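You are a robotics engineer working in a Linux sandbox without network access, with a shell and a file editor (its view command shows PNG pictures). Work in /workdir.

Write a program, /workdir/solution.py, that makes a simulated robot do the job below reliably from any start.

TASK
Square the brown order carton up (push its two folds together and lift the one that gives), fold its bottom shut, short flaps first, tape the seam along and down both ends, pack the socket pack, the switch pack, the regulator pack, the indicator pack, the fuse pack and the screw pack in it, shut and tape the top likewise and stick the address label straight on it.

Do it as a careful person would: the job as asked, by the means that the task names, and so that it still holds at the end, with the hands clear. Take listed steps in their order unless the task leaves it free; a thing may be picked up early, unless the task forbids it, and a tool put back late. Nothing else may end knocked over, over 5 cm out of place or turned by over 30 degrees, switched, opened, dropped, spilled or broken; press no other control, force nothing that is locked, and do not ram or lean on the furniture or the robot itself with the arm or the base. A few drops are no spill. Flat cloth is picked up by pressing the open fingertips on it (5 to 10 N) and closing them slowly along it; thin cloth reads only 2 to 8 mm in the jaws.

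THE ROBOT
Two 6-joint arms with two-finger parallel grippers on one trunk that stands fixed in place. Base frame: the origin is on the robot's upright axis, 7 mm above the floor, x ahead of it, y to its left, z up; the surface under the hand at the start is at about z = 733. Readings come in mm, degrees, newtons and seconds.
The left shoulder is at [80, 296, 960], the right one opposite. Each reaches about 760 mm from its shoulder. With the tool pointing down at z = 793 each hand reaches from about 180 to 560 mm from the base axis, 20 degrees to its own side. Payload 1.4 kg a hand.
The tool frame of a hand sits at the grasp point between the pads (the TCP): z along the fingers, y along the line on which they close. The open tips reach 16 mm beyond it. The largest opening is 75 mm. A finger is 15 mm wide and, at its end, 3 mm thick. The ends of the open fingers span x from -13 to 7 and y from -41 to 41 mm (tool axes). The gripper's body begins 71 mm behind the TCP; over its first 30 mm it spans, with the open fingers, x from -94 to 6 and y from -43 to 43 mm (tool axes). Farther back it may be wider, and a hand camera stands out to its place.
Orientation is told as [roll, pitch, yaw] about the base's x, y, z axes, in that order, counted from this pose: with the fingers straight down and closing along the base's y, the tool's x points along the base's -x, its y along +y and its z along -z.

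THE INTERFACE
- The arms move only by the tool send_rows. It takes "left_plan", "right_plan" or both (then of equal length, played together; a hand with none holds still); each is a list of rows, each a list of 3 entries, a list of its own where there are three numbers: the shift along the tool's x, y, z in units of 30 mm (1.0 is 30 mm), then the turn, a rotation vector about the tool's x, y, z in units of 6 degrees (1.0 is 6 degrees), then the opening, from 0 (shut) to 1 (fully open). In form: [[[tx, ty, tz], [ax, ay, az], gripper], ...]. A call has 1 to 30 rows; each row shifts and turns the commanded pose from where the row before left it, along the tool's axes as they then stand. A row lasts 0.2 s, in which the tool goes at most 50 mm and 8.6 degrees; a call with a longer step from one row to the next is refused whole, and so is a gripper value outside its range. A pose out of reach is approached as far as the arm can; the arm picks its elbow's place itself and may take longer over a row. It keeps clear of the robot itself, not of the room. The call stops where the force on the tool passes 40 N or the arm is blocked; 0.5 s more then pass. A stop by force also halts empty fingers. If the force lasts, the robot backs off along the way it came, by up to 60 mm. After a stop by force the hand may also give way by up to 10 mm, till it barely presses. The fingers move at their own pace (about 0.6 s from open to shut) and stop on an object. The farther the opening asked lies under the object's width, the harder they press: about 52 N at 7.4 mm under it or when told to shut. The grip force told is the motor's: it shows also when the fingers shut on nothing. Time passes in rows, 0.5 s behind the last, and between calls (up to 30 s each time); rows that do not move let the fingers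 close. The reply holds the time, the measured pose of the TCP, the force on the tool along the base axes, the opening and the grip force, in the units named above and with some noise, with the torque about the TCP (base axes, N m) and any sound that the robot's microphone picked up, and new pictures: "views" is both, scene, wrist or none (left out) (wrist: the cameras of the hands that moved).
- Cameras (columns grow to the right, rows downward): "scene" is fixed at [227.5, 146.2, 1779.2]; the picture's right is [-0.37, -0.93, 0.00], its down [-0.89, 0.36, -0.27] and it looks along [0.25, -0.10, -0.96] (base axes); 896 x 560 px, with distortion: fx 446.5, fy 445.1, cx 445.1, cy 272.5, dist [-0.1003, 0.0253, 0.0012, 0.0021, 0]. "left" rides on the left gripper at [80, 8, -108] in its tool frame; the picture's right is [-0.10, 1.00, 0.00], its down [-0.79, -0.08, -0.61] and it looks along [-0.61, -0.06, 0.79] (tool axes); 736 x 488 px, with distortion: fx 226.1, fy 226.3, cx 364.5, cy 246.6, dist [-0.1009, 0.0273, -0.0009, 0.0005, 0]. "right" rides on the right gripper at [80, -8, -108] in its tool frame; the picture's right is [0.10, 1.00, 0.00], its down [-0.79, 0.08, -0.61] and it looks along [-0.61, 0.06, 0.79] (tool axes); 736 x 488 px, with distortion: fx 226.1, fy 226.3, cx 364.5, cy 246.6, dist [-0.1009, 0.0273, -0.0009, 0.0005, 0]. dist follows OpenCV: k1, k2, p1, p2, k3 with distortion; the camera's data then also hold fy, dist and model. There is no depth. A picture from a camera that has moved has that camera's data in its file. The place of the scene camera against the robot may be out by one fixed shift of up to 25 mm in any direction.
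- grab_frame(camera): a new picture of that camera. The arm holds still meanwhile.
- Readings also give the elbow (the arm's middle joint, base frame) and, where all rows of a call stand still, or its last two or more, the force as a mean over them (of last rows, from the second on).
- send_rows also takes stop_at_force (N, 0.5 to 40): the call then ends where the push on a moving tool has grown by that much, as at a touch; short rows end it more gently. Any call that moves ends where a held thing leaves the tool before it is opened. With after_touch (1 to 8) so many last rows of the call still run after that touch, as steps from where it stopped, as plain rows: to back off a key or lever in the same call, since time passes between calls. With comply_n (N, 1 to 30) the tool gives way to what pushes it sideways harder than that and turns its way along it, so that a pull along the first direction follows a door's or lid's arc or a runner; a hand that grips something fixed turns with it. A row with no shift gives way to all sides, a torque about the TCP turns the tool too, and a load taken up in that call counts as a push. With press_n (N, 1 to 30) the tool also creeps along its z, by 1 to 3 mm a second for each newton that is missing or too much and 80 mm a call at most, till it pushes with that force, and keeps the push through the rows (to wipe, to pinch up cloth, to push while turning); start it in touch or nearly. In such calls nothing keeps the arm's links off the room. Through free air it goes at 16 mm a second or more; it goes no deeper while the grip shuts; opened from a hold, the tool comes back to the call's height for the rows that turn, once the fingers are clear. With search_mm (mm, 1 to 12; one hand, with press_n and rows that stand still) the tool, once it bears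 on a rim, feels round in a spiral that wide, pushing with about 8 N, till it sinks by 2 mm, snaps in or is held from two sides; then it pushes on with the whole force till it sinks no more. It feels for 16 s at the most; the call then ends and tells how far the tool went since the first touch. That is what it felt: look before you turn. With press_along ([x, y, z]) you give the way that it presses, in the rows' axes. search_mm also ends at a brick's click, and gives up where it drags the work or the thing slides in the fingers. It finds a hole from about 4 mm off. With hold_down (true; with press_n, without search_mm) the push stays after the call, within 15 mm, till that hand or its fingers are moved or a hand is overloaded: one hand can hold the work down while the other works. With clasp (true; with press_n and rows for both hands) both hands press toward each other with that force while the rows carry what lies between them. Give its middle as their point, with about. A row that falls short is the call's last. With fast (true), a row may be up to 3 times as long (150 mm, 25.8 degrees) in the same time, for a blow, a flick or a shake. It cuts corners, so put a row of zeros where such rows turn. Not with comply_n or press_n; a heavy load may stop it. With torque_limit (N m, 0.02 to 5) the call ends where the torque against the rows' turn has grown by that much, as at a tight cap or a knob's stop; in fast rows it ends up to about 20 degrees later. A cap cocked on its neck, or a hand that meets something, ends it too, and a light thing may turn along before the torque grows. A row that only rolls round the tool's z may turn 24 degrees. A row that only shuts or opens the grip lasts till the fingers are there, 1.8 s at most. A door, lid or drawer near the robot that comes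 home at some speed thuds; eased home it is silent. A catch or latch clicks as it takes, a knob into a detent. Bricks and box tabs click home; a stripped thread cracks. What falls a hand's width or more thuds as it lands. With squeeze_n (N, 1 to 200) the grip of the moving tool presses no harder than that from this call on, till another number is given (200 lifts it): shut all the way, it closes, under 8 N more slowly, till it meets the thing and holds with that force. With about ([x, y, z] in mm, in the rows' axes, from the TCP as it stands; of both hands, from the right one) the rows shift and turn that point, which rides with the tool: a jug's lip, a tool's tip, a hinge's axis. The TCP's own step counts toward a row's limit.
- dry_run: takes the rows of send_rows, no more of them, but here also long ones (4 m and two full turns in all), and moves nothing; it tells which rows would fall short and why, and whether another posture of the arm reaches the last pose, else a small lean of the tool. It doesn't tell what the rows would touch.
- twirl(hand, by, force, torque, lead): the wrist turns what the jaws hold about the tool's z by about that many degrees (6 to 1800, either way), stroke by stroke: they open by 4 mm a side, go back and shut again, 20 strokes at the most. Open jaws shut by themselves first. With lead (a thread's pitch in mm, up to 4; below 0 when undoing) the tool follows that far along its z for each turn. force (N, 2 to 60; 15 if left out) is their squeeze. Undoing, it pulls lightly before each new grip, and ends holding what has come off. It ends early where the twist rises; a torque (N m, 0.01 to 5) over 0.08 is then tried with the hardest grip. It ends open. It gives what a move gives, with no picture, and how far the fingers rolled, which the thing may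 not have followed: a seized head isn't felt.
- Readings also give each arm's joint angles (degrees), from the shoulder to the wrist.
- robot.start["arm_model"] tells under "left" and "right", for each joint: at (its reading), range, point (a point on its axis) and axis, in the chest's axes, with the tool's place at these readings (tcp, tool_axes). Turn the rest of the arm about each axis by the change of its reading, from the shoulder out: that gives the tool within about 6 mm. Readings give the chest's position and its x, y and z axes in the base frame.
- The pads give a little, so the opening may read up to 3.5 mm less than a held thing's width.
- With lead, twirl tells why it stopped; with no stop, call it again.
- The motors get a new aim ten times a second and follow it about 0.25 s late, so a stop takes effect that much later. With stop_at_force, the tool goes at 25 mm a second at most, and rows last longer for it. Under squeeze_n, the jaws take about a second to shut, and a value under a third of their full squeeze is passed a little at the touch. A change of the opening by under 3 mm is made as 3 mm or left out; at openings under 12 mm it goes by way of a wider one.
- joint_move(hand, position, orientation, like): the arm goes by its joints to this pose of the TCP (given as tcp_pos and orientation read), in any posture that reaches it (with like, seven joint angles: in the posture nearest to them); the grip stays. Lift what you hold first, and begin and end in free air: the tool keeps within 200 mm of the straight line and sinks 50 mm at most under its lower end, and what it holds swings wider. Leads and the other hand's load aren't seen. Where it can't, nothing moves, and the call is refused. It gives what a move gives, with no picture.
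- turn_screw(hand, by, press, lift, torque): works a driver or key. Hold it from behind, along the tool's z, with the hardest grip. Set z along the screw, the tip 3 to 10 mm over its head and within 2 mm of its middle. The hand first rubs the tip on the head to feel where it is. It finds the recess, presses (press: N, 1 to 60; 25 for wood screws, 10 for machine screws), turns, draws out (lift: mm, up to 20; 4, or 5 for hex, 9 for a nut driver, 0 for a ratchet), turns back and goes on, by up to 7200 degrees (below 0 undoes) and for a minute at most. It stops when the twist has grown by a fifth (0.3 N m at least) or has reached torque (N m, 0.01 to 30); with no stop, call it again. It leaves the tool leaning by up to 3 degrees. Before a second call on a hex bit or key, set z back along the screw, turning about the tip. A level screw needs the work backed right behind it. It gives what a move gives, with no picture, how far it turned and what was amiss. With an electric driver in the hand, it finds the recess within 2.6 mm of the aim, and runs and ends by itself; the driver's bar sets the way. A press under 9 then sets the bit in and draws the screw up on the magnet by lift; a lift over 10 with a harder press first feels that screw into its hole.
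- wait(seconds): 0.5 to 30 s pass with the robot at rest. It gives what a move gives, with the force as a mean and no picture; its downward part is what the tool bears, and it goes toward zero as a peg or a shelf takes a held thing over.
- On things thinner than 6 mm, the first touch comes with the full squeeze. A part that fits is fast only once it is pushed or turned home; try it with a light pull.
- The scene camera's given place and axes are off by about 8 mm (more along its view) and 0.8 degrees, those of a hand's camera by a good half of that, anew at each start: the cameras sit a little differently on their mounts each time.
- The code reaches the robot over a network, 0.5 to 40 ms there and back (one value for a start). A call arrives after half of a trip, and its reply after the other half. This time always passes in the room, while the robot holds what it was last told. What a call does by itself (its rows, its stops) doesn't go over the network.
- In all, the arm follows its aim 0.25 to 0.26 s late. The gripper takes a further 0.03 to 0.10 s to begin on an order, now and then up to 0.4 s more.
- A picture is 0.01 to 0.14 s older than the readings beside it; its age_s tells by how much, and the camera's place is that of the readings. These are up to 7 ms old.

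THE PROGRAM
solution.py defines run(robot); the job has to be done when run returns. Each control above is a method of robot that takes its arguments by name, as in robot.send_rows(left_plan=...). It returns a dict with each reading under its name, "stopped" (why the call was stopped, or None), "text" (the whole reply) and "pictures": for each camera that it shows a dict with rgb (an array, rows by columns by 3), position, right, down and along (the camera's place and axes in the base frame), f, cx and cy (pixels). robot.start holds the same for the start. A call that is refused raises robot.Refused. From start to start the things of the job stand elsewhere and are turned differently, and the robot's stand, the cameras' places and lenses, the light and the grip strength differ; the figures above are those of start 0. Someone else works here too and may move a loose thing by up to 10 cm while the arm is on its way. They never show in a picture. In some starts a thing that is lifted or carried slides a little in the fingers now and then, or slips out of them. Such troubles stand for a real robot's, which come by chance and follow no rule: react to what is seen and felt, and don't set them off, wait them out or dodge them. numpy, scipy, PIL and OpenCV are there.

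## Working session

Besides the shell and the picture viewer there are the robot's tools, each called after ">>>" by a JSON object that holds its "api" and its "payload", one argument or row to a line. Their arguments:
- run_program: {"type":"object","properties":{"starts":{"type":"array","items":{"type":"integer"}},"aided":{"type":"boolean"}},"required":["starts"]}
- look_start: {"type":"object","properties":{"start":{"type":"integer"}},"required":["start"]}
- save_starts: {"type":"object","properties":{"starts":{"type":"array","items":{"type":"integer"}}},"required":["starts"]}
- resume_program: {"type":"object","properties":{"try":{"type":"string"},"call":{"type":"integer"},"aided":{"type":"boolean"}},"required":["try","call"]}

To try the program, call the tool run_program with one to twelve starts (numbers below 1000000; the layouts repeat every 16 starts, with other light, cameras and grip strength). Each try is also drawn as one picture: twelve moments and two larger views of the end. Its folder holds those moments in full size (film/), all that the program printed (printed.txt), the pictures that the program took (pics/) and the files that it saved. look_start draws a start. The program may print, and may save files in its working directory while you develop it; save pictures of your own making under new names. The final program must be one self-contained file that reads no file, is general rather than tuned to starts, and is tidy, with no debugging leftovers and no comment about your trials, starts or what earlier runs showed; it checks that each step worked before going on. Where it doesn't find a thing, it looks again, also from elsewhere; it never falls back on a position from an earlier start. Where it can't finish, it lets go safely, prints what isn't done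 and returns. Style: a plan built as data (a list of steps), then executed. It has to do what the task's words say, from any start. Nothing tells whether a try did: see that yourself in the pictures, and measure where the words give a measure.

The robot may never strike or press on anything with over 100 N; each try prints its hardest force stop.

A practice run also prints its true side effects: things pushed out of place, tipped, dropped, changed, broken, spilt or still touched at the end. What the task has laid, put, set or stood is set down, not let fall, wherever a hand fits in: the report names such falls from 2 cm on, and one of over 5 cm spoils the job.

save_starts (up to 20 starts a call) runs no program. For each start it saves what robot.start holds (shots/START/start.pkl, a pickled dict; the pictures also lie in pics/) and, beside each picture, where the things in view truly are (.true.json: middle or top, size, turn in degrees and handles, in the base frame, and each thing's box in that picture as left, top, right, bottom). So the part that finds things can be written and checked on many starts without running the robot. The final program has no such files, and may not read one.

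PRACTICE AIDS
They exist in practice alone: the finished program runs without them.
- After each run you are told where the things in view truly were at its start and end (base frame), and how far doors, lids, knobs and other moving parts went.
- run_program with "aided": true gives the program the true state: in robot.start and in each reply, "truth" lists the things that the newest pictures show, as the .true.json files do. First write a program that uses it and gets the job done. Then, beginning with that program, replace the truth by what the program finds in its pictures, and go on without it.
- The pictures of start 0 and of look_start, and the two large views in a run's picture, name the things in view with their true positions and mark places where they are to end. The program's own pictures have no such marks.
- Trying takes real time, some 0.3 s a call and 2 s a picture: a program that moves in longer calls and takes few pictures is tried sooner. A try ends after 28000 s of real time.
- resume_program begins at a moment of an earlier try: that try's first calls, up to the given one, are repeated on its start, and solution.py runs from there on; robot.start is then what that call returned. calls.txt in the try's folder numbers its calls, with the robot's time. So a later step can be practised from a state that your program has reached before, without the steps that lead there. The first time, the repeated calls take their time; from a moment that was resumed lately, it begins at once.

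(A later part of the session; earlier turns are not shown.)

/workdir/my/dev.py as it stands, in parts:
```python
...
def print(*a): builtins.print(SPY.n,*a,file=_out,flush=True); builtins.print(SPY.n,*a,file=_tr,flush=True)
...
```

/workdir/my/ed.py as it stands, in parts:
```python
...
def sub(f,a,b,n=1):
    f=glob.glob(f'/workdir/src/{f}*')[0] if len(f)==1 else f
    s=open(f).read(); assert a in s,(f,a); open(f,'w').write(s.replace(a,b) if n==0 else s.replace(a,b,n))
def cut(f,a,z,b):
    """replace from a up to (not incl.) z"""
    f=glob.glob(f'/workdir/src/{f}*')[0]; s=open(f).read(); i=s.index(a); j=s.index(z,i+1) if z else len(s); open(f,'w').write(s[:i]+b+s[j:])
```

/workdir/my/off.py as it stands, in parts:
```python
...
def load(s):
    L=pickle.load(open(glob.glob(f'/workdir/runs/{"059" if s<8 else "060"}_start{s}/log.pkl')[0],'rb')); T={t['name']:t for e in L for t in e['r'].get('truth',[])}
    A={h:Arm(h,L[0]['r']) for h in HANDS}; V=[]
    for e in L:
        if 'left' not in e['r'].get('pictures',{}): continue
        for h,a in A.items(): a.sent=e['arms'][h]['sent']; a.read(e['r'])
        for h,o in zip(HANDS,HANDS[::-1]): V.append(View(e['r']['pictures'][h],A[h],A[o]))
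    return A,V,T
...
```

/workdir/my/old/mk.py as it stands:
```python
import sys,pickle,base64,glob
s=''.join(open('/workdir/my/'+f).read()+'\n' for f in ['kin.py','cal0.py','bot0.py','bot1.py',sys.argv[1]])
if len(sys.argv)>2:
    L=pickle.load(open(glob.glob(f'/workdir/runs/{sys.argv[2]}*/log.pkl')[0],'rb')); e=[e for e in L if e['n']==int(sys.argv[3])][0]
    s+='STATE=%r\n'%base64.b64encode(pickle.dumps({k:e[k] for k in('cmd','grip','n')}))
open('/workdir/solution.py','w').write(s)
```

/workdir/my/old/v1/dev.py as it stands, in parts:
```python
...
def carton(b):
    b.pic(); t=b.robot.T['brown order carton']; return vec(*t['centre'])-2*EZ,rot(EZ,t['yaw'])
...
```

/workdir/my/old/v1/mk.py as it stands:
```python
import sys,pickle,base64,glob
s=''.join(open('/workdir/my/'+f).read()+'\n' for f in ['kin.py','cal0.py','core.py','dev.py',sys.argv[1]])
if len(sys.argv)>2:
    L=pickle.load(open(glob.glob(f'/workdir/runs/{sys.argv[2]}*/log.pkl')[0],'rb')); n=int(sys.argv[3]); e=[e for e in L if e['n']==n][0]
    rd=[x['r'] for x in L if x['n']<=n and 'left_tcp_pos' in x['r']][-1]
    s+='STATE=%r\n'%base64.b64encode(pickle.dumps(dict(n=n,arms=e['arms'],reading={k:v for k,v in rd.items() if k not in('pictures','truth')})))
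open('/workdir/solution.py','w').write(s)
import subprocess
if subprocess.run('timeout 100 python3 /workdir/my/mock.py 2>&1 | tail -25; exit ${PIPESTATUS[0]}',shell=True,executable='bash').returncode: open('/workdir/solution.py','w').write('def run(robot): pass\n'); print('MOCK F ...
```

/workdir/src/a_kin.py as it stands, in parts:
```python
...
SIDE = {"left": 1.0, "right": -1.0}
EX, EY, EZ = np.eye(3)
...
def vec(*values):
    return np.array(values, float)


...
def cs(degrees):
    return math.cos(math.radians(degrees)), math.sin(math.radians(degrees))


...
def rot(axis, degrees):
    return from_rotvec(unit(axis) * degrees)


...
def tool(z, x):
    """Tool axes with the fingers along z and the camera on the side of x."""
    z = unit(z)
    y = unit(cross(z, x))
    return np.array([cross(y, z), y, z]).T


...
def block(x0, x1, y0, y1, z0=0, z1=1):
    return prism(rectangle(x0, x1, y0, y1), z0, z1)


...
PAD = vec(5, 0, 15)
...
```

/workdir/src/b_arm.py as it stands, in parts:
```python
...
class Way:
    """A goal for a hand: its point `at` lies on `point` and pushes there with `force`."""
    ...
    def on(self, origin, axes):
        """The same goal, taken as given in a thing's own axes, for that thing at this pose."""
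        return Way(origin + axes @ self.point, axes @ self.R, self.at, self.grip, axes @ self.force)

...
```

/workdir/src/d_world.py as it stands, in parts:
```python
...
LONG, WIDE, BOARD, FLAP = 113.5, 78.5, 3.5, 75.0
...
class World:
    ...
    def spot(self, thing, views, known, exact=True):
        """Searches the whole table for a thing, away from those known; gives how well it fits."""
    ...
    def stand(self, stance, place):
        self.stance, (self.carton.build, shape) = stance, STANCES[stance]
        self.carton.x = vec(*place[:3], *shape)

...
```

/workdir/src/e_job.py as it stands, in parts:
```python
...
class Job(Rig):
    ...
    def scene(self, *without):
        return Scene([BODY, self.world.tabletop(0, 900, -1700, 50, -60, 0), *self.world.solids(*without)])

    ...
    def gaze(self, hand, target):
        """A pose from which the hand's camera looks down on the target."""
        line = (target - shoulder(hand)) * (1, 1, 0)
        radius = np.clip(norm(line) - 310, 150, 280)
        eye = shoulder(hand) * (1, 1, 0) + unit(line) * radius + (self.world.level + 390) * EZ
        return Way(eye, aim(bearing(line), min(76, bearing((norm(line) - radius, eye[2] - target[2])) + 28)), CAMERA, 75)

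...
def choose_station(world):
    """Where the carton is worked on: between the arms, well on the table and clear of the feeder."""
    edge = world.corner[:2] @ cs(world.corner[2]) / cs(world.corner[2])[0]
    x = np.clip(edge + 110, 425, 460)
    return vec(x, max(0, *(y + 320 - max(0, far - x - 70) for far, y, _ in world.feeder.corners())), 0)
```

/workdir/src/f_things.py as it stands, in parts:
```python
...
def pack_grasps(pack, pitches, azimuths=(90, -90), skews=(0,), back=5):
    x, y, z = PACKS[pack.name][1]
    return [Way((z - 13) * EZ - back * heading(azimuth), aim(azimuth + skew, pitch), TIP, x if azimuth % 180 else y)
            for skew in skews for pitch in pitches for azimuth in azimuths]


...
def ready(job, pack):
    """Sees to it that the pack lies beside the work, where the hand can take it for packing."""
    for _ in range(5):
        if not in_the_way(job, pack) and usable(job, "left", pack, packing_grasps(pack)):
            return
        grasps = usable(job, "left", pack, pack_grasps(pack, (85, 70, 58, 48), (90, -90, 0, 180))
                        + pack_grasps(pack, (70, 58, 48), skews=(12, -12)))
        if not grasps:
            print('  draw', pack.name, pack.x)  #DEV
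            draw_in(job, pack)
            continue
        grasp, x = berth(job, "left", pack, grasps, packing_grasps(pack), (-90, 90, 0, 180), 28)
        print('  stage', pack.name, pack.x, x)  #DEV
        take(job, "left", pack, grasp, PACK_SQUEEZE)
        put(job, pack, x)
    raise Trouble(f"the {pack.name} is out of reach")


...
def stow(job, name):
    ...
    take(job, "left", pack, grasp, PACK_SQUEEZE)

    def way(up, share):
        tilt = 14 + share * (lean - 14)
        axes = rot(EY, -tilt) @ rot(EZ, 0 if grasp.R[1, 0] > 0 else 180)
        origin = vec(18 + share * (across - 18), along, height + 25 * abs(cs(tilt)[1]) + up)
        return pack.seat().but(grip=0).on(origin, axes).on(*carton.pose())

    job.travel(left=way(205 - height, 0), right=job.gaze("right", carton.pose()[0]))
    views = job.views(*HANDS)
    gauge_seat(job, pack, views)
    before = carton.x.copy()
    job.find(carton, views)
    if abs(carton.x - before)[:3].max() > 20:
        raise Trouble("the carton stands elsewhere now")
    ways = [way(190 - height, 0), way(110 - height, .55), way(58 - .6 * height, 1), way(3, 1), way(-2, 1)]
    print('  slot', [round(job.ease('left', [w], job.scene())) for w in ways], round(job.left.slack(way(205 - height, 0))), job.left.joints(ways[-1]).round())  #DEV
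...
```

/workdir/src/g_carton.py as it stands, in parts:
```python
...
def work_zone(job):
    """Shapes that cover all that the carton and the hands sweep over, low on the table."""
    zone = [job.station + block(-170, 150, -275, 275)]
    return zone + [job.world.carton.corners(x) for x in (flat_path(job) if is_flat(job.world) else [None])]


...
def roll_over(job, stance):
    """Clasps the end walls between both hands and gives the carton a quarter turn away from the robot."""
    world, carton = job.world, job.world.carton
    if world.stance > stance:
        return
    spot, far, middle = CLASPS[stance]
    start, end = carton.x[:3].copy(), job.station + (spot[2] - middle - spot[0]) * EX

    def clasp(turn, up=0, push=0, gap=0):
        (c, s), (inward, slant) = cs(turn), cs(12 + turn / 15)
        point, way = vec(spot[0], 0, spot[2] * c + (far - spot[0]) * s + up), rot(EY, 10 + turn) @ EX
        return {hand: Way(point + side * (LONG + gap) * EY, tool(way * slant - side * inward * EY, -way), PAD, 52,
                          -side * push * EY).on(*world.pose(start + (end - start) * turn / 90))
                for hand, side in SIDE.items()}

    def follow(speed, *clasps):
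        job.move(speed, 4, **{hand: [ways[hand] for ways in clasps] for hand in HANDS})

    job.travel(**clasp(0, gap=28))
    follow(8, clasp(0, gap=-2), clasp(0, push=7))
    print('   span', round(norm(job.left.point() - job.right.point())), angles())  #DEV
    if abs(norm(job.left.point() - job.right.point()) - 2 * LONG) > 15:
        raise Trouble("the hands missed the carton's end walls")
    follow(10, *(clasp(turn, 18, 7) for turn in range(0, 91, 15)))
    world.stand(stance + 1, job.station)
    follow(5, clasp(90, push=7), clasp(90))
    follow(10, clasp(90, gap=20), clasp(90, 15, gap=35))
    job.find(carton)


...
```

```bash
cd /workdir && cat src/h_plan.py my/dev.py my/mk.py my/mock.py my/off.py my/ed.py my/last.sh my/mont.py
```

```text
# ---------------------------------------------------------------- the label

LABEL_SPOT = vec(28, 0, UPRIGHT_RIM + 2 * BOARD)


def label_place(job):
    """The first place to the left at which the carton leaves the tape gun's own place free."""
    gun, carton = job.world.gun, job.world.carton
    gap = gaps([gun.corners(job.gun_home)])
    places = [vec(job.station[0], y, 0, *carton.x[3:]) for y in range(0, 161, 20)]
    return max(places, key=lambda x: min(45, gap(carton.corners(x)).min()))[:3]


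def stick_label(job):
    world, carton, feeder = job.world, job.world.carton, job.world.feeder

    def peel(pitch, twist):
        return [Way(vec(along - 57, 0, 75.5 + up), aim(0, pitch, twist), TIP, grip).on(*feeder.pose())
                for along, up, grip in ((-45, 45, 75), (-25, 0, 10 + pitch), (17, 0, 10 + pitch), (17, 5, 0), (15, 15, 0),
                                        (10, 25, 0), (0, 35, 0), (-15, 50, 0), (-25, 70, 0), (-25, 150, 0))]

    def held(along, up, grip=0):
        return Way(LABEL_SPOT + (0, along - 38, up), aim(90, 30, twist), TIP, grip).on(*carton.pose())

    def finger(along, up, push=0):
        return Way(LABEL_SPOT + (0, along - 38, up), aim(-50, 50), PAD, 0, -push * EZ).on(*carton.pose())

    def dab(along, push):
        return [finger(along, 16), finger(along, 1), finger(along, 1, push)]

    twist = 90
    options = [(pitch, twist) for pitch in (20, 28, 36, 44)]
    job.travel(right=job.easiest("right", peel, options)[0])
    job.find(feeder, job.views("right"))
    ways = job.easiest("right", peel, options)
    job.move(8, right=ways[:3])
    job.jaws("right", 0)
    job.move(5, right=ways[3:])
    job.travel(left=job.gaze("left", carton.pose()[0]), right=held(0, 130))
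    peek(job, *HANDS)  #DEV
    job.move(8, right=held(0, 8))
    peek(job, *HANDS)  #DEV
    job.travel(left=finger(70, 40))
    job.move(6, left=dab(70, 5) + dab(70, 5)[1::-1] + dab(45, 8))
    job.jaws("right", 11)
    job.move(4, right=held(-60, 8, 11))
    job.move(right=held(-90, 50, 11))
    for last, along in zip((45, 25, 5, -10), (25, 5, -10, 88)):
        job.move(8, left=dab(last, 5)[1::-1] + dab(along, 5))
    job.move(12, left=[finger(88, 1), finger(88, 50)])
    job.find(carton)


# ---------------------------------------------------------------- the plan

def station(job):
    return job.station


def closing(end):
    return [(f"set the carton for the {end} flaps", bring_carton, station),
            (f"fold the short {end} flaps", fold_flaps, True),
            (f"turn the carton for the {end} seam", bring_carton, tape_place),
            (f"fold the long {end} flaps", fold_flaps, False),
            (f"tape the {end} seam", tape_seam)]


def make_plan():
    return [("survey the table", survey),
            ("move the tape gun aside", park_gun),
            ("move the packs aside", gather_packs, True),
            ("slide the flat carton to the middle", slide_flat),
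            ("bring the packs within reach", gather_packs, False),
            ("square the carton up", square_up),
            ("stand the carton bottom up", roll_over, LYING),
            *closing("bottom"),
            ("set the carton straight", bring_carton, station),
            ("tip the carton on its side", roll_over, UPTURNED),
            ("stand the carton on its bottom", roll_over, TIPPED),
            *((f"pack the {name}", stow, name) for name in PACKS),
            *closing("top"),
            ("set the carton for the label", bring_carton, label_place),
            ("put the tape gun back", return_gun),
            ("stick the address label on", stick_label),
            ("take the hands away", Job.go_home, *HANDS)]


def let_go(job):
    """After some trouble: eases off, backs away, sets down what is held and looks at everything anew."""
    world = job.world
    held = {thing.holder.hand: thing for thing in world.things if thing.holder}
    for hand, thing in list(held.items()):
        if job.arm[hand].width < thing.grasp.grip - 8:
            part_with(held.pop(hand))
    job.move(**{hand: arm.goal.but(force=NOTHING, grip=arm.width + 15 if hand not in held and arm.width > arm.grip + 5 else None)
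                for hand, arm in job.arm.items()})
    backs = {hand: arm.goal.but(25 * EZ - 35 * arm.goal.R[:, 2] * (hand not in held)) for hand, arm in job.arm.items()}
    job.move(15, **{hand: backs[hand] if arm.slack(backs[hand]) > 0 else arm.goal for hand, arm in job.arm.items()})
    for thing in held.values():
        put(job, thing, thing.source)
    views = job.behold(world.carton) + job.overview()
    for thing in world.things:
        world.find(thing, views)


def carry_out(job, step):
    _, action, *arguments = step
    for _ in range(TRIES):
        try:
            action(job, *arguments)
            return True
        except Trouble as trouble:
            print(f"{step[0]}: {trouble}")
        try:
            let_go(job)
        except Trouble as trouble:
            print(f"letting go: {trouble}")
    return False


TRIES = 4


def run(robot):
    job, plan = Job(robot), make_plan()
    for i, step in enumerate(plan):
        if not carry_out(job, step):
            print("Not done:", "; ".join(title for title, *_ in plan[i:]))
            return

# ======== dev wrapper
import builtins, pickle, base64, io, time, resource, types
np.set_printoptions(precision=0,suppress=True,linewidth=200,formatter={'float':lambda v:'%.0f'%v})
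VERBOSE=False
_out=open('out.txt','w'); _tr=open('trace.txt','w')
def print(*a): builtins.print(SPY.n,*a,file=_out,flush=True); builtins.print(SPY.n,*a,file=_tr,flush=True)
def trace(tag,*a): builtins.print(SPY.n,'    ',tag,*['%.1f'%v for v in a],angles(),file=_tr,flush=True)
def peek(job,*hands): job.shoot(*hands)
class Spy:
    def __init__(s,robot): s.robot=robot; s.n=0; s.start=s.last=robot.start; s.Refused=robot.Refused; s.T={t['name']:t for t in robot.start.get('truth') or []}; s.log=[]; s.job=None; s.pic=0
    def __getattr__(s,name):
        def call(**kw):
            r=getattr(s.robot,name)(**kw); s.n+=1; s.last=r
            extra=[l[:150] for l in r['text'].split('\n') if l and not l.startswith(('time','left_','right_','chest','truth','pictures','stops so far')) and 'joints allow' not in l and len(l)<400 and '.png' not in l]
            if extra and all(l.startswith('heard: rip') for l in extra): trace(str(extra))
            elif extra and not r.get('pictures'): print('  >>',extra)
            for t in r.get('truth') or []: s.T[t['name']]=t
            return r
        return call
def now(): return {t['name']:t for t in SPY.last.get('truth') or []}
def angles():
    return ' '.join(''.join(w[0] for w in n.split()[3:5])+'%d'%round(t['now']) for n,t in sorted(now().items(),key=lambda k:k[0][::-1]) if 'now' in t and abs(t['now'])>1.5 and 'back wall' not in n and 'right wall' not in n)
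def tpose(T,thing):
    t=T.get({'carton':'brown order carton','tape gun':'red tape gun','label feeder':'address label'}.get(thing.name,thing.name))
    if t is None: return None
    c,y=vec(*t['centre']),t['yaw']
    if thing.name=='carton': return vec(*(c+heading(y+90)*(0,76.75,28.5,-76.75)[thing.world.stance])[:2],y+90)
    if thing.name=='tape gun': return vec(*(c-rot(EZ,y)@vec(93,18.5,0))[:2],y)
    return vec(*c[:2],y+90*(thing.name=='label feeder'))
def togauge(p,g): return vec(*(rot(EZ,g[2])[:2,:2]@(p[:2]-(450,100))+(450,100)+g[:2]),p[2]+g[2])
def gauge(W,T):
    th=[t for t in W.packs+[W.carton,W.feeder] if tpose(T,t) is not None]; A=np.array([tpose(T,t) for t in th]); B=np.array([t.x[:2] for t in th])
    g=solve(lambda g:(np.array([togauge(a,g)[:2] for a in A])-B).ravel(),vec(*np.median(B-A[:,:2],0),0),vec(30,30,2),3,6)[0]
    return vec(*g,W.level-T['socket pack']['foot_top_z'][0])
def terr(thing,T):
    p=tpose(T,thing); g=getattr(thing.world,'gauge',None)
    if p is None or g is None: return ''
    if thing.holder:
        o,A=thing.pose(); t=T[{'tape gun':'red tape gun'}.get(thing.name,thing.name)]; c=vec(*togauge(vec(*t['centre']),g)[:2],t['centre'][2]+g[3])
        return 'held err %s'%((o+A@(vec(93,18.5,29) if thing.name=='tape gun' else thing.weight[1])-c)@A)
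    e=thing.x[:3]-togauge(p,g); e[2]=wrap(e[2],180); return 'err %s'%e
def note(world,thing,before,fit):
    e=terr(thing,now()); d=(thing.x-before)[:3]
    line=('   see',thing.name.split()[0],thing.x,'d',d,'%.2f'%fit,e,angles() if thing.name=='carton' else '')
    big=fit<.35 or abs(d).max()>7 or thing.name=='carton' or (e and max(abs(int(v)) for v in e[e.index('[')+1:-1].split())>5)
    print(*line) if big else builtins.print(SPY.n,*line,file=_tr,flush=True)
class _P(pickle.Pickler):
    def persistent_id(s,o):
        if isinstance(o,Spy): return 'SPY'
        if isinstance(o,(type,types.FunctionType)) and o is not partial and globals().get(o.__name__) is o: return o.__name__
class _U(pickle.Unpickler):
    def persistent_load(s,k): return globals()[k]
def dumps(o): f=io.BytesIO(); _P(f).dump(o); return f.getvalue()
def loads(b): return _U(io.BytesIO(b)).load()
def _pictures(job,hands,old=Rig.pictures):
    P=old(job,hands); heard,job.heard=job.heard,''
    SPY.log.append(dict(n=SPY.n,job=dumps(job),truth=now(),pictures={h:{k:v for k,v in p.items() if k!='rgb'} for h,p in P.items()})); job.heard=heard
    return P
Rig.pictures=_pictures
STATES=[]; LAST=99; FIRST=None
def before(job,i): pass
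def after(job): pass
def run(robot):
    global SPY
    SPY=Spy(robot); plan=make_plan(); first=0; t0=time.time(); saved=[]
    if STATES:
        st=min((pickle.loads(base64.b64decode(s)) for s in STATES),key=lambda s:abs(s['time']-robot.start['time'])+sum(abs(s['tcp'][h]-robot.start[h+'_tcp_pos']).max() for h in HANDS))
        job,first,SPY.n=loads(st['job']),st['next'] if FIRST is None else FIRST,st['n']
        print('resumed',round(st['time']-robot.start['time'],1),[st['tcp'][h]-robot.start[h+'_tcp_pos'] for h in HANDS])
        for a in job.arm.values(): a.read(robot.start)
    else: job=Job(SPY)
    SPY.job=job
    try:
        for i,step in list(enumerate(plan))[first:LAST+1]:
            SPY.step=i; print('==',i,step[0],'t%d real %d'%(SPY.last['time'],time.time()-t0)); before(job,i)
            if not carry_out(job,step): print('FAILED'); return
            if i==0 and SPY.T:
                W=job.world; W.gauge=gauge(W,SPY.T); print('  gauge',W.gauge,'corner',W.corner,'station',job.station,*[terr(t,SPY.T)[4:] for t in W.things])
            job.heard=''; saved.append(dict(job=dumps(job),next=i+1,n=SPY.n,time=SPY.last['time'],tcp={h:a.told[0] for h,a in job.arm.items()}))
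        after(job)
    finally:
        print('== end t%d real %d'%(SPY.last['time'],time.time()-t0)); pickle.dump(dict(states=saved,shots=SPY.log),open('log.pkl','wb'))
"""mk.py [last=N] [tries=N] [from=run_start:step,...] [extra=file] [mock=layouts] | final"""
import sys,pickle,base64,glob,subprocess
A=dict(a.split('=') if '=' in a else (a,1) for a in sys.argv[1:])
s=''.join(open(f).read() for f in sorted(glob.glob('/workdir/src/*.py')))
if 'final' in A:
    s=''.join(l for l in s.splitlines(True) if not l.rstrip().endswith('#DEV')); compile(s,'s','exec'); open('/workdir/solution.py','w').write(s); sys.exit()
s+=open('/workdir/my/dev.py').read()+'LAST=%s\n'%A.get('last',99)
if 'tries' in A: s+='TRIES=%s\n'%A['tries']
if 'first' in A: s+='FIRST=%s\n'%A['first']
if 'extra' in A: s+=open('/workdir/my/'+A['extra']).read()
for k in A['from'].split(',') if 'from' in A else []:
    r,i=k.split(':'); st=[x for x in pickle.load(open(f'/workdir/runs/{r}/log.pkl','rb'))['states'] if x['next']==int(i)][0]
    s+='STATES.append(%r)\n'%base64.b64encode(pickle.dumps(st)); print('resume',r,'call',st['n'])
compile(s,'s','exec'); open('/workdir/solution.py','w').write(s)
if 'mock' in A: subprocess.run('OMP_NUM_THREADS=1 timeout 500 python3 /workdir/my/mock.py '+A['mock'].replace(',',' '),shell=True)
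"""Flow mock: beliefs are true, arms follow their goals."""
import sys,os,pickle,resource,time
src=open('/workdir/solution.py').read()
for L in [int(a) for a in sys.argv[1:]]:
    os.makedirs(f'/tmp/mock{L}',exist_ok=True); os.chdir(f'/tmp/mock{L}')
    exec(compile(src,'/workdir/solution.py','exec')); STATES=[]; TRIES=1; VERBOSE=os.environ.get('V')
    def to_rpy(R): M=R@DOWN; return [bearing((M[2,2],M[2,1])),-math.degrees(math.asin(np.clip(M[2,0],-1,1))),bearing(M[:,0])]
    class Mock:
        class Refused(Exception): pass
        def __init__(s): s.start=pickle.load(open(f'/workdir/shots/{L}/start.pkl','rb')); s.r=dict(s.start,stopped=None,text='',pictures={}); s.r.pop('truth',0); s.start=dict(s.r)
        def send_rows(s,**k):
            for h,a in SPY.job.arm.items():
                for t,r,g in k.get(h+'_plan',[]):
                    assert np.linalg.norm(t)*30<=50 and np.linalg.norm(r)*6<=8.6; s.r[h+'_grip_width']=g*75
                if h+'_plan' in k:
                    q=a.q_goal+(ik(h,*a.sent)-a.q_goal)*FLEX/(1+FLEX); p,R=fk(h,q)
                    if h=='right' and norm(a.goal.force)>14: p=p+10*unit(a.goal.force)
                    s.r[h+'_tcp_pos'],s.r[h+'_orientation']=p.tolist(),to_rpy(R); n=len(k[h+'_plan'])
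            return s.wait(.2*n+.5)
        def wait(s,seconds): s.r['time']+=seconds; SPY.job.heard='rip,'*18+'snap'; return dict(s.r)
        def joint_move(s,**k): return s.wait(1)
    def _survey(W,views):
        W.level,X,tr,W.board.x,W.corner=pickle.load(open(f'/tmp/cal{L}.pkl','rb'))
        for t,x in zip(W.things,X): t.x=x
        for a,x in zip(W.arms.values(),tr): a.trim=x
    World.survey=_survey; World.find=lambda *a,**k:True; World.balance=lambda s,v:v; holds=lambda *a:True; refine=lambda *a,**k:1; note=lambda *a:0; cover=lambda *a,**k:0
    Job.shoot=lambda s,*h:(s.pictures(h),list(h))[1]
    if os.path.exists('/workdir/my/mockx.py'): exec(open('/workdir/my/mockx.py').read())
    def _play(job,paths,old=Rig.play,**k):
        if SPY.step:
            W=job.world; S={'body':Scene([BODY]),'table':Scene([W.tabletop(0,900,-1700,0,-60,0)]),**{t.name:Scene([s for _,s in t.parts()]) for t in W.things+[W.board] if not t.holder and not(t is W.carton and make_plan()[SPY.step][1] in(fold_flaps,square_up))}}; worst={}
            for i in range(max(map(len,paths.values()))):
                B={h:a.balls(paths[h][min(i,len(paths[h])-1)] if h in paths else a.goal) for h,a in job.arm.items()}
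                v={'hands':apart(*B.values())-10}
                for h in paths:
                    for n,sc in S.items():
                        if sc.room(B[h][4:ARM_BALLS])<2: j=min(range(4,ARM_BALLS),key=lambda j:sc.room(B[h][j:j+1])); v[f'{h[0]}{j}-{n}']=sc.room(B[h][j:j+1])
                for n,x in v.items(): worst[n]=min(worst.get(n,99),x)
            bad={n:round(x) for n,x in worst.items() if x<2 and n not in('r6-tape gun','r7-tape gun','l4-carton')}
            seen=job.__dict__.setdefault('bad',{}); bad={n:x for n,x in bad.items() if x<seen.get((SPY.step,n),9)-2}; seen.update({(SPY.step,n):x for n,x in bad.items()})
            if bad: print('  !near',*['%s %d'%k for k in sorted(bad.items(),key=lambda k:k[1])[:3]])
        return old(job,paths,**k)
    Rig.play=_play
    try: run(Mock())
    finally:
        step=''; builtins.print('--- layout',L); shown=0
        for l in open('out.txt'):
            l=l.rstrip().split(' ',1)[1]
            if l.startswith('=='): step=l.split()[1]
            if (os.environ.get('V') or not l.startswith(('== ','   ','  stage')) or step=='end') and shown<int(os.environ.get('N',30)): builtins.print(step,l[:170]); shown+=1
"""offline loader"""
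import pickle,glob,sys,time,os
sys.path.insert(0,'/workdir/my'); os.makedirs('/tmp/off',exist_ok=True); os.chdir('/tmp/off')
for f in sorted(glob.glob('/workdir/src/*.py'))+['/workdir/my/dev.py']: exec(compile(open(f).read(),f,'exec'))
from builtins import print
SPY=types.SimpleNamespace(n=0,last={})
def rundir(r): return glob.glob(f'/workdir/runs/{r}')[0]
def log(r): return pickle.load(open(rundir(r)+'/log.pkl','rb'))
def shot(r,n):
    """job, views of the pictures taken at call n"""
    S=log(r)['shots']; k=[e['n'] for e in S].index(n); e=S[k]; job=loads(e['job']); SPY.last={'truth':list(e['truth'].values())}
    ids=sorted({os.path.basename(f).split('_')[0] for f in glob.glob(rundir(r)+'/pics/*.png')},key=int)[-len(S):]
    V=[View(dict(p,rgb=cv2.imread(f'{rundir(r)}/pics/{ids[k]}_{h}.png')[...,::-1].copy()),job.arm[h],job.other(h)) for h,p in e['pictures'].items()]
    return job,job.world.balance(V) if job.world.grey else V
def load(s):
    L=pickle.load(open(glob.glob(f'/workdir/runs/{"059" if s<8 else "060"}_start{s}/log.pkl')[0],'rb')); T={t['name']:t for e in L for t in e['r'].get('truth',[])}
    A={h:Arm(h,L[0]['r']) for h in HANDS}; V=[]
    for e in L:
        if 'left' not in e['r'].get('pictures',{}): continue
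        for h,a in A.items(): a.sent=e['arms'][h]['sent']; a.read(e['r'])
        for h,o in zip(HANDS,HANDS[::-1]): V.append(View(e['r']['pictures'][h],A[h],A[o]))
    return A,V,T
def draw(v,W,things=None,k=1,rad=3):
    i=cv2.resize(v.rgb,None,fx=k,fy=k,interpolation=cv2.INTER_CUBIC); eye=v.pose()[0]
    for t in things or W.things:
        for c,sd in t.parts():
            C=sd.reshape(-1,3)
            for a,b in outline(sd,eye):
                P=(v.project(np.linspace(C[a],C[b],8))+.5)*k-.5; P=P[abs(P).max(1)<3000]
                if len(P)>1: cv2.polylines(i,[(P*16).astype(np.int32)],False,(0,255,255),1,cv2.LINE_AA,4)
        if rad:
            for r in edges(v,t,W.things,rad)[0][2]: cv2.circle(i,tuple(((r[:2]/r[2]*v.focus+v.middle+.5)*k).astype(int).tolist()),2,(255,0,255),-1)
    return i
def show(ims,cols=2):
    ims=list(ims); ims+=[0*ims[0]]*(-len(ims)%cols); cv2.imwrite('/workdir/my/m.png',np.vstack([np.hstack(ims[i:i+cols]) for i in range(0,len(ims),cols)])[...,::-1])
def mockjob(L):
    job=Job(types.SimpleNamespace(start=pickle.load(open(f'/workdir/shots/{L}/start.pkl','rb')))); W=job.world
    W.level,X,tr,W.board.x,W.corner=pickle.load(open(f'/tmp/cal{L}.pkl','rb'))
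    for t,x in zip(W.things,X): t.x=x
    for a,x in zip(W.arms.values(),tr): a.trim=x
    job.station=choose_station(W); return job
import glob
def sub(f,a,b,n=1):
    f=glob.glob(f'/workdir/src/{f}*')[0] if len(f)==1 else f
    s=open(f).read(); assert a in s,(f,a); open(f,'w').write(s.replace(a,b) if n==0 else s.replace(a,b,n))
def cut(f,a,z,b):
    """replace from a up to (not incl.) z"""
    f=glob.glob(f'/workdir/src/{f}*')[0]; s=open(f).read(); i=s.index(a); j=s.index(z,i+1) if z else len(s); open(f,'w').write(s[:i]+b+s[j:])
#!/bin/bash
# usage: last.sh [cam] [cols] [width] [crop]
P=$(ls /workdir/runs | tail -1 | cut -d_ -f1)
for D in /workdir/runs/${P}_start${S:-*}; do echo $D; cut -c1-${W:-200} $D/out.txt | tail -${N:-60}; grep -A12 Traceback $D/printed.txt | tail -8; done
[ -n "$1" ] && python3 /workdir/my/mont.py /workdir/my/m.png ${2:-3} ${3:-600} $4 $(ls /workdir/runs/${P}_start${S:-*}/pics/*.png | grep -E "$1" | grep -v /000_)
exit 0
import sys,glob
from PIL import Image, ImageDraw
import os
# usage: mont.py out cols width [crop=l,t,r,b] files...
out,cols,w=sys.argv[1],int(sys.argv[2]),int(sys.argv[3]); fs=sys.argv[4:]
crop=None
if fs[0].startswith('crop='): crop=tuple(int(x) for x in fs[0][5:].split(',')); fs=fs[1:]
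ims=[Image.open(f).convert('RGB') for f in fs]
if crop: ims=[i.crop(crop) for i in ims]
h=max(int(w*i.height/i.width) for i in ims)
W=Image.new('RGB',(cols*w,((len(ims)+cols-1)//cols)*h))
for k,(i,f) in enumerate(zip(ims,fs)):
    i=i.resize((w,int(w*i.height/i.width)),Image.LANCZOS); ImageDraw.Draw(i).text((3,3),f.replace('runs/','').replace('pics/',''),fill=(255,255,0))
    W.paste(i,((k%cols)*w,(k//cols)*h))
W.save(out)
```

View /workdir/start0/pics/000_scene.png

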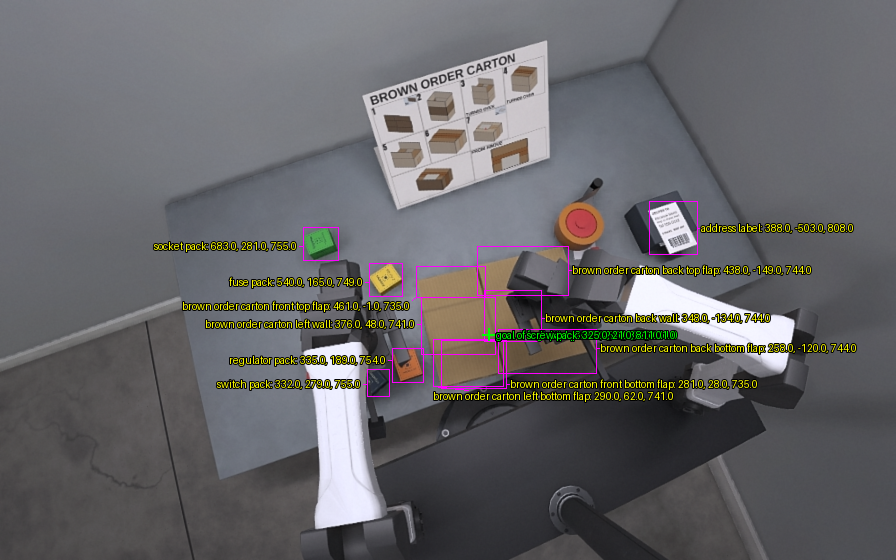

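```bash
cd /workdir && ls /tmp/cal*.pkl | wc -l; ls runs | tail -3; python3 -c "
import json,glob
for t in json.load(open(glob.glob('shots/10/pics/*scene.true.json')[0])): print(str(t)[:330])
" | head -30
```

```text
16
060_start15
060_start8
060_start9
time_s
things
```

```bash
cd /workdir/my && python3 - <<'E'
from ed import *
cut('g','    def clasp(turn','    def follow','''    def clasp(turn, up=0, push=0, gap=0):
        reach, (inward, slant) = spot - far * EX, cs(24)
        way = rot(EY, 32 + min(turn, 70)) @ EX
        point = vec(spot[0], 0, (rot(EY, turn) @ reach)[2] + up)
        short = spot[2] - (rot(EY, max(turn, 70)) @ reach)[0]
        pose = world.pose(start + (end - short * EX - start) * min(1, turn / 70))
        return {hand: Way(point + side * (LONG + gap) * EY, tool(way * slant - side * inward * EY, -way), PAD, 40,
                          -push * vec(0, side, .3 * (turn > 70))).on(*pose) for hand, side in SIDE.items()}

''')
cut('g','    follow(10, *(clasp(turn, 18','    follow(10, clasp(90, gap=20)','''    follow(10, *(clasp(turn, 18, 7) for turn in range(0, 71, 14)))
    world.stand(stance + 1, job.station)
    follow(5, clasp(70, 2, 7), clasp(71, push=4), clasp(80, push=4), clasp(90, push=4), clasp(90))
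''')
sub('f','pack_grasps(pack, (85, 70, 58, 48), (90','pack_grasps(pack, (85, 70, 58, 48, 100, 112), (90')
sub('f','right=job.gaze("right", carton.pose()[0]))','right=job.gaze("right", carton.pose()[0] - 150 * EY))')
sub('/workdir/my/mock.py','in(fold_flaps,square_up)','in(fold_flaps,square_up,bring_carton,roll_over)')
E
python3 mk.py; (OMP_NUM_THREADS=1 N=14 timeout 550 python3 mock.py 0 1 2 3 4 5 6 7 > /tmp/a.txt 2>&1 &  OMP_NUM_THREADS=1 N=14 timeout 550 python3 mock.py 8 9 10 11 12 13 14 15 > /tmp/b.txt 2>&1; wait); grep -v slot /tmp/a.txt /tmp/b.txt -h | cut -c1-110
```

```text
--- layout 0
1   park [574 -381 -87]
15   !near r7-carton -15 r4-carton -15 r8-carton -15
16   !near l20-carton -9
18   !near l20-carton -5
18   !near l5-carton 2
23   !route right -8 (0, 2, 3, 1) [32, 67] [181 -206 1123]
end == end t1130 real 11
--- layout 1
1   park [464 -627 -117]
4   draw fuse pack [693 332 -8]
4   draw regulator pack [665 66 -62]
4   draw screw pack [679 -29 55]
15   !near r7-carton -15 r4-carton -15 r8-carton -15
16   !near l20-carton -9
18   !near l20-carton -5
18   !near l5-carton 2
--- layout 2
1   park [496 -583 -111]
6   !route right 4 (0, 7, 1) [62, -1] [425 -136 841]
6   !near r19-label feeder -1
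13   !near r20-label feeder -3
13   !near r20-label feeder -10
14   !route right 4 (0, 7, 1) [68, -1] [422 -142 841]
14   !near r19-label feeder -1
14   !near r20-label feeder -2
14   !near r20-label feeder -12
15   !near r7-carton -15 r4-carton -15 r8-carton -15
16   !near l20-carton -9
--- layout 3
1   park [574 -381 -87]
15   !near r7-carton -15 r4-carton -15 r8-carton -15
16   !near l20-carton -9
18   !near l20-carton -5
18   !near l5-carton 2
23   !route right -6 (0, 2, 8, 1) [32, 67] [181 -206 1132]
end == end t1125 real 10
--- layout 4
1   park [523 -536 -105]
13   !near r20-label feeder -2
14   !near r20-label feeder -4
15   !near r8-carton -15 r6-carton -14
16   !near l20-carton -9
18   !near l20-carton -5
18   !near l5-carton 2
23   !route right -1 (0, 9, 11, 1) [18, 62] [188 -192 1143]
--- layout 5
1   park [481 -606 42]
3   !limit right [44 17 68 89 90 -2] [222 -128 1139]
3   !limit right [44 17 68 89 90 -2] [222 -128 1139]
6   !route left 4 (0, 3, 1) [68, 4] [425 193 839]
14   !route left 4 (0, 3, 1) [68, 4] [422 188 839]
15   !near r6-carton -2
16   !near l20-carton -9
18   !near l20-carton -5
18   !near l5-carton 2
--- layout 6
1   park [481 -606 -114]
15   !near r7-carton -15 r4-carton -15 r8-carton -15
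16   !near l20-carton -9
18   !near l20-carton -5
18   !near l5-carton 2
23   !route right -7 (0, 2, 9, 1) [32, 67] [181 -206 1133]
end == end t1115 real 9
--- layout 7
1   park [545 -486 -99]
9   !ease left -1 (15, 56)
9   !route left 3 (0, 5, 1) [52, -1] [499 101 896]
9   !near l20-board -1
11   !near l5-carton -2
12   !ease left -1 (15, 56)
12   !near l20-board -1
13   !near r20-label feeder -3
14   !near r20-label feeder 2
14   !near r20-label feeder -6
15   !near r6-carton -15 r8-carton -15
16   !near l20-carton -9
--- layout 8
1   park [569 -408 -90]
4   draw indicator pack [710 209 37]
15   !near r7-carton -15 r4-carton -15 r8-carton -15
16   !near l20-carton -9
18   !near l20-carton -5
18   !near l5-carton 2
23   !route right -4 (0, 2, 8, 1) [32, 68] [181 -206 1141]
25   !near l5-carton -2
--- layout 9
1   park [343 -736 21]
15   !near r7-carton -15 r4-carton -15 r8-carton -15
16   !near l20-carton -9
18   !near l20-carton -5
18   !near l5-carton 2
23   !route right -7 (0, 2, 9, 1) [32, 67] [181 -206 1126]
end == end t1182 real 11
--- layout 10
1   park [464 -627 -117]
15   !near r7-carton -15 r4-carton -15 r8-carton -15
16   !near l20-carton -9
18   !near l20-carton -5
18   !near l5-carton 2
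23   !route right -8 (0, 2, 3, 1) [32, 67] [181 -206 1126]
end == end t1185 real 11
--- layout 11
1   park [574 -381 -87]
4   draw screw pack [708 489 -84]
9   !route right -1 (0, 2, 8, 1) [32, 68] [204 -196 1139]
15   !near r7-carton -15 r4-carton -15 r8-carton -15
16   !near l20-carton -9
18   !near l20-carton -6
18   !near l5-carton 2
23   !route right -3 (0, 2, 9, 1) [32, 68] [204 -196 1139]
--- layout 12
1   park [496 -583 -111]
15   !near r7-carton -15 r4-carton -15 r8-carton -15
16   !near l20-carton -9
18   !near l20-carton -5
18   !near l5-carton 2
23   !route right -6 (0, 2, 9, 1) [32, 68] [181 -206 1136]
end == end t1140 real 10
--- layout 13
1   park [535 -512 -102]
4   draw fuse pack [710 105 -73]
6   !route left 4 (0, 3, 1) [67, -8] [425 175 835]
6   !near l15-socket pack -8
13   !route left 4 (0, 3, 1) [67, 2] [413 170 849]
13   !near l15-socket pack 2
13   !near l14-socket pack -1 r20-label feeder 0
14   !route left 4 (0, 6, 1) [68, -7] [422 170 835]
14   !near l15-socket pack -7
14   !near r20-label feeder -3 l14-socket pack 2
15   !near r6-carton -15 r8-carton -12
16   !near l20-carton -9
--- layout 14
1   park [496 -583 -111]
4   draw screw pack [743 443 50]
13   !near r20-label feeder -2
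13   !near r20-label feeder -10
14   !near r20-label feeder -5
14   !near r20-label feeder -12
15   !near r8-carton -15 r4-carton -15 r5-carton -15
16   !near l20-carton -9
18   !near l20-carton -5
18   !near l5-carton 2
--- layout 15
1   park [535 -512 -102]
6   !route right 4 (0, 7, 1) [45, -1] [425 -74 835]
6   !near r19-label feeder -1
14   !route right 4 (0, 7, 1) [47, -1] [422 -79 835]
14   !near r19-label feeder -1
16   !near l20-carton -9
18   !near l20-carton -5
18   !near l5-carton 2
```

```bash
cd /workdir/my && python3 - <<'E'
from ed import *
sub('e','y + 320 - max','y + 340 - max')
sub('g','block(-170, 150, -275, 275)]','block(-170, 150, -275, 275), job.station + block(-150, 10, -300, 320)]')
E
python3 mk.py last=6 tries=2
```

```text
(no output)
```

>>> {"api": "run_program", "payload": {
  "starts": [0,7,10,13],
  "aided": true
}}

```text
start 0: the program ran to its end; ended at 345 s after 172 calls; force stops 0; side effects: none; picture: runs/061_start0/film.png
truly, at the start (base frame, mm): brown order carton middle [371.0, 14.0, 735.0], turned -99.0 degrees; socket pack middle [683.0, 281.0, 755.0], turned 1.0 degrees; brown order carton inside top [325.0, 21.0, 811.0], turned -99.0 degrees; switch pack middle [332.0, 279.0, 755.0], turned -162.0 degrees; regulator pack middle [335.0, 189.0, 754.0], turned -93.0 degrees; indicator pack middle [407.0, 377.0, 747.0], turned -108.0 degrees; fuse pack middle [540.0, 165.0, 749.0], turned 12.0 degrees; screw pack middle [500.0, 303.0, 748.0], turned -99.0 degrees; address label middle [388.0, -503.0, 808.0], turned -93.0 degrees; brown order carton back bottom flap middle [258.0, -120.0, 744.0], turned to 0.0 degrees (shut 90.0, open 0.0); brown order carton front bottom flap middle [281.0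, 28.0, 735.0], turned to 0.0 degrees (shut 90.0, open 0.0); brown order carton back wall middle [348.0, -134.0, 744.0], turned to 178.0 degrees (shut 90.0, open 0.0); brown order carton left bottom flap middle [290.0, 62.0, 741.0], turned to 0.0 degrees (shut 90.0, open 0.0); brown order carton left wall middle [376.0, 48.0, 741.0], turned to 2.0 degrees (shut 90.0, open 0.0); brown order carton back top flap middle [438.0, -149.0, 744.0], turned to 0.0 degrees (shut 90.0, open 0.0); brown order carton front top flap middle [461.0, -1.0, 735.0], turned to 0.0 degrees (shut 90.0, open 0.0)
truly, at the end (base frame, mm): socket pack middle [444.0, 473.0, 755.0], turned -66.0 degrees; brown order carton inside top [338.0, 71.0, 811.0], turned -79.0 degrees; switch pack middle [556.0, 398.0, 755.0], turned -169.0 degrees; regulator pack middle [528.0, 504.0, 754.0], turned -69.0 degrees; indicator pack middle [407.0, 377.0, 747.0], turned -108.0 degrees; fuse pack middle [452.0, 581.0, 749.0], turned 35.0 degrees; screw pack middle [500.0, 303.0, 748.0], turned -99.0 degrees; address label middle [388.0, -503.0, 808.0], turned -93.0 degrees
truly, parts that move: brown order carton back bottom flap turns from 90 (shut) to 0 (open) degrees: 0 at the start, 0 to 0.3 on the way, 0.3 at the end; brown order carton front bottom flap turns from 90 (shut) to 0 (open) degrees: 0 at the start, 0 to 1 on the way, 1 at the end; brown order carton back wall turns from 90 (shut) to 0 (open) degrees: 178 at the start, 45 to 178 on the way, 128.1 at the end; brown order carton left bottom flap turns from 90 (shut) to 0 (open) degrees: 0 at the start, 0 to 0 on the way, -0 at the end; brown order carton left wall turns from 90 (shut) to 0 (open) degrees: 2 at the start, 2 to 135 on the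 way, 51.9 at the end; brown order carton back top flap turns from 90 (shut) to 0 (open) degrees: 0 at the start, 0 to 0.1 on the way, 0.1 at the end; brown order carton front top flap turns from 90 (shut) to 0 (open) degrees: 0 at the start, 0 to 1.1 on the way, 1.1 at the end; brown order carton left top flap turns from 90 (shut) to 0 (open) degrees: 0 at the start, 0 to 0.1 on the way, 0.1 at the end

start 7: the program ran to its end; ended at 113 s after 51 calls; force stops 1, the hardest at 40 N; side effects: none; picture: runs/061_start7/film.png
truly, at the start (base frame, mm): brown order carton middle [314.0, 146.0, 734.0], turned -55.0 degrees; socket pack middle [158.0, 512.0, 754.0], turned -73.0 degrees; brown order carton inside top [276.0, 119.0, 811.0], turned -55.0 degrees; switch pack middle [406.0, 405.0, 754.0], turned -135.0 degrees; regulator pack middle [310.0, 585.0, 753.0], turned 178.0 degrees; indicator pack middle [225.0, 329.0, 746.0], turned -134.0 degrees; fuse pack middle [532.0, 191.0, 748.0], turned 92.0 degrees; screw pack middle [502.0, 482.0, 747.0], turned 4.0 degrees; address label middle [589.0, -313.0, 808.0], turned -112.0 degrees; brown order carton back bottom flap middle [327.0, -29.0, 743.0], turned to 0.0 degrees (shut 90.0, open 0.0); brown order carton front bottom flap middle [240.0, 93.0, 734.0], turned to 0.0 degrees (shut 90.0, open 0.0); brown order carton left bottom flap middle [222.0, 124.0, 741.0], turned to 0.0 degrees (shut 90.0, open 0.0); brown order carton back wall middle [401.0, 24.0, 743.0], turned to 178.0 degrees (shut 90.0, open 0.0); brown order carton left wall middle [294.0, 175.0, 741.0], turned to 2.0 degrees (shut 90.0, open 0.0); brown order carton left top flap middle [365.0, 225.0,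 741.0], turned to 0.0 degrees (shut 90.0, open 0.0); brown order carton front top flap middle [389.0, 199.0, 734.0], turned to 0.0 degrees (shut 90.0, open 0.0)
truly, at the end (base frame, mm): brown order carton middle [314.0, 148.0, 734.0], turned -55.0 degrees; socket pack middle [158.0, 512.0, 754.0], turned -73.0 degrees; brown order carton inside top [276.0, 121.0, 811.0], turned -55.0 degrees; switch pack middle [406.0, 405.0, 754.0], turned -135.0 degrees; regulator pack middle [310.0, 585.0, 753.0], turned 178.0 degrees; indicator pack middle [225.0, 329.0, 746.0], turned -134.0 degrees; fuse pack middle [532.0, 191.0, 748.0], turned 92.0 degrees; screw pack middle [502.0, 482.0, 747.0], turned 4.0 degrees; address label middle [589.0, -313.0, 808.0], turned -112.0 degrees; red tape gun middle [554.0, -465.0, 791.0], turned -116.0 degrees
truly, parts that move: brown order carton back bottom flap turns from 90 (shut) to 0 (open) degrees: 0 at the start, 0 to 0 on the way, 0 at the end; brown order carton front bottom flap turns from 90 (shut) to 0 (open) degrees: 0 at the start, 0 to 0 on the way, 0 at the end; brown order carton left bottom flap turns from 90 (shut) to 0 (open) degrees: 0 at the start, 0 to 0 on the way, 0 at the end; brown order carton back wall turns from 90 (shut) to 0 (open) degrees: 178 at the start, 178 to 178 on the way, 178 at the end; brown order carton left wall turns from 90 (shut) to 0 (open) degrees: 2 at the start, 2 to 2 on the way, 2 at the end; brown order carton left top flap turns from 90 (shut) to 0 (open) degrees: 0 at the start, 0 to 0 on the way, 0 at the end; brown order carton front top flap turns from 90 (shut) to 0 (open) degrees: 0 at the start, 0 to 0 on the way, 0 at the end; brown order carton back top flap turns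 from 90 (shut) to 0 (open) degrees: 0 at the start, 0 to 0 on the way, 0 at the end

start 10: the program ran to its end; ended at 176 s after 81 calls; force stops 0; side effects: none; picture: runs/061_start10/film.png
truly, at the start (base frame, mm): brown order carton middle [489.0, 69.0, 736.0], turned -88.0 degrees; socket pack middle [602.0, 272.0, 756.0], turned 158.0 degrees; brown order carton inside top [442.0, 67.0, 813.0], turned -88.0 degrees; switch pack middle [410.0, 289.0, 756.0], turned -162.0 degrees; regulator pack middle [705.0, 265.0, 755.0], turned -99.0 degrees; indicator pack middle [496.0, 355.0, 748.0], turned 168.0 degrees; fuse pack middle [696.0, 123.0, 750.0], turned -18.0 degrees; screw pack middle [704.0, 338.0, 749.0], turned 59.0 degrees; address label middle [525.0, -463.0, 810.0], turned -125.0 degrees; brown order carton back bottom flap middle [404.0, -84.0, 745.0], turned to 0.0 degrees (shut 90.0, open 0.0); brown order carton front bottom flap middle [397.0, 65.0, 736.0], turned to 0.0 degrees (shut 90.0, open 0.0); brown order carton right bottom flap middle [409.0, -119.0, 739.0], turned to -0.0 degrees (shut 90.0, open 0.0); brown order carton left bottom flap middle [400.0, 101.0, 743.0], turned to 0.0 degrees (shut 90.0, open 0.0); brown order carton back wall middle [495.0, -81.0, 745.0], turned to 178.0 degrees (shut 90.0, open 0.0); brown order carton left wall middle [487.0, 104.0, 743.0], turned to 2.0 degrees (shut 90.0, open 0.0); brown order carton back top flap middle [586.0, -77.0, 745.0], turned to 0.0 degrees (shut 90.0, open 0.0)
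truly, at the end (base frame, mm): brown order carton middle [489.0, 69.0, 736.0], turned -88.0 degrees; socket pack middle [602.0, 272.0, 756.0], turned 158.0 degrees; brown order carton inside top [442.0, 67.0, 813.0], turned -88.0 degrees; switch pack middle [410.0, 289.0, 756.0], turned -162.0 degrees; regulator pack middle [705.0, 265.0, 755.0], turned -99.0 degrees; indicator pack middle [496.0, 355.0, 748.0], turned 168.0 degrees; fuse pack middle [696.0, 123.0, 750.0], turned -18.0 degrees; screw pack middle [704.0, 338.0, 749.0], turned 59.0 degrees; address label middle [525.0, -463.0, 810.0], turned -125.0 degrees
truly, parts that move: brown order carton back bottom flap turns from 90 (shut) to 0 (open) degrees: 0 at the start, 0 to 0 on the way, 0 at the end; brown order carton front bottom flap turns from 90 (shut) to 0 (open) degrees: 0 at the start, 0 to 0 on the way, 0 at the end; brown order carton right bottom flap turns from 90 (shut) to 0 (open) degrees: -0 at the start, -0 to -0 on the way, -0 at the end; brown order carton left bottom flap turns from 90 (shut) to 0 (open) degrees: 0 at the start, 0 to 0 on the way, 0 at the end; brown order carton back wall turns from 90 (shut) to 0 (open) degrees: 178 at the start, 178 to 178 on the way, 178 at the end; brown order carton left wall turns from 90 (shut) to 0 (open) degrees: 2 at the start, 2 to 2 on the way, 2 at the end; brown order carton back top flap turns from 90 (shut) to 0 (open) degrees: 0 at the start, 0 to 0 on the way, 0 at the end; brown order carton left top flap turns from 90 (shut) to 0 (open) degrees: 0 at the start, 0 to 0 on the way, 0 at the end

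start 13: the program ran to its end; ended at 140 s after 63 calls; force stops 1, the hardest at 141 N; side effects: none; picture: runs/061_start13/film.png
truly, at the start (base frame, mm): brown order carton middle [488.0, 120.0, 746.0], turned -68.0 degrees; socket pack middle [436.0, 344.0, 766.0], turned -138.0 degrees; brown order carton inside top [445.0, 102.0, 823.0], turned -68.0 degrees; switch pack middle [364.0, 438.0, 766.0], turned -46.0 degrees; regulator pack middle [443.0, 534.0, 765.0], turned 169.0 degrees; indicator pack middle [466.0, 441.0, 758.0], turned -59.0 degrees; fuse pack middle [709.0, 97.0, 760.0], turned 106.0 degrees; screw pack middle [559.0, 454.0, 759.0], turned 176.0 degrees; address label middle [536.0, -347.0, 819.0], turned -81.0 degrees; brown order carton front bottom flap middle [404.0, 86.0, 746.0], turned to 0.0 degrees (shut 90.0, open 0.0); brown order carton left bottom flap middle [394.0, 120.0, 752.0], turned to 0.0 degrees (shut 90.0, open 0.0); brown order carton back bottom flap middle [459.0, -53.0, 755.0], turned to 0.0 degrees (shut 90.0, open 0.0); brown order carton left wall middle [475.0, 152.0, 752.0], turned to 2.0 degrees (shut 90.0, open 0.0); brown order carton back wall middle [544.0, -20.0, 755.0], turned to 178.0 degrees (shut 90.0, open 0.0); red tape gun middle [555.0, -188.0, 773.0], turned 2.0 degrees; brown order carton left top flap middle [557.0, 185.0, 752.0], turned to 0.0 degrees (shut 90.0, open 0.0)
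truly, at the end (base frame, mm): brown order carton middle [488.0, 121.0, 746.0], turned -68.0 degrees; socket pack middle [436.0, 344.0, 766.0], turned -138.0 degrees; brown order carton inside top [444.0, 104.0, 823.0], turned -68.0 degrees; switch pack middle [364.0, 438.0, 766.0], turned -46.0 degrees; regulator pack middle [443.0, 534.0, 765.0], turned 169.0 degrees; indicator pack middle [466.0, 441.0, 758.0], turned -59.0 degrees; fuse pack middle [709.0, 97.0, 760.0], turned 106.0 degrees; screw pack middle [559.0, 454.0, 759.0], turned 176.0 degrees; address label middle [536.0, -347.0, 819.0], turned -81.0 degrees
truly, parts that move: brown order carton front bottom flap turns from 90 (shut) to 0 (open) degrees: 0 at the start, 0 to 0 on the way, 0 at the end; brown order carton left bottom flap turns from 90 (shut) to 0 (open) degrees: 0 at the start, 0 to 0 on the way, 0 at the end; brown order carton back bottom flap turns from 90 (shut) to 0 (open) degrees: 0 at the start, 0 to 0 on the way, 0 at the end; brown order carton left wall turns from 90 (shut) to 0 (open) degrees: 2 at the start, 2 to 2 on the way, 2 at the end; brown order carton back wall turns from 90 (shut) to 0 (open) degrees: 178 at the start, 178 to 178 on the way, 178 at the end; brown order carton left top flap turns from 90 (shut) to 0 (open) degrees: 0 at the start, 0 to 0 on the way, 0 at the end; brown order carton front top flap turns from 90 (shut) to 0 (open) degrees: 0 at the start, 0 to 0 on the way, 0 at the end; brown order carton right bottom flap turns from 90 (shut) to 0 (open) degrees: -0 at the start, -0 to -0 on the way, -0 at the end
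```

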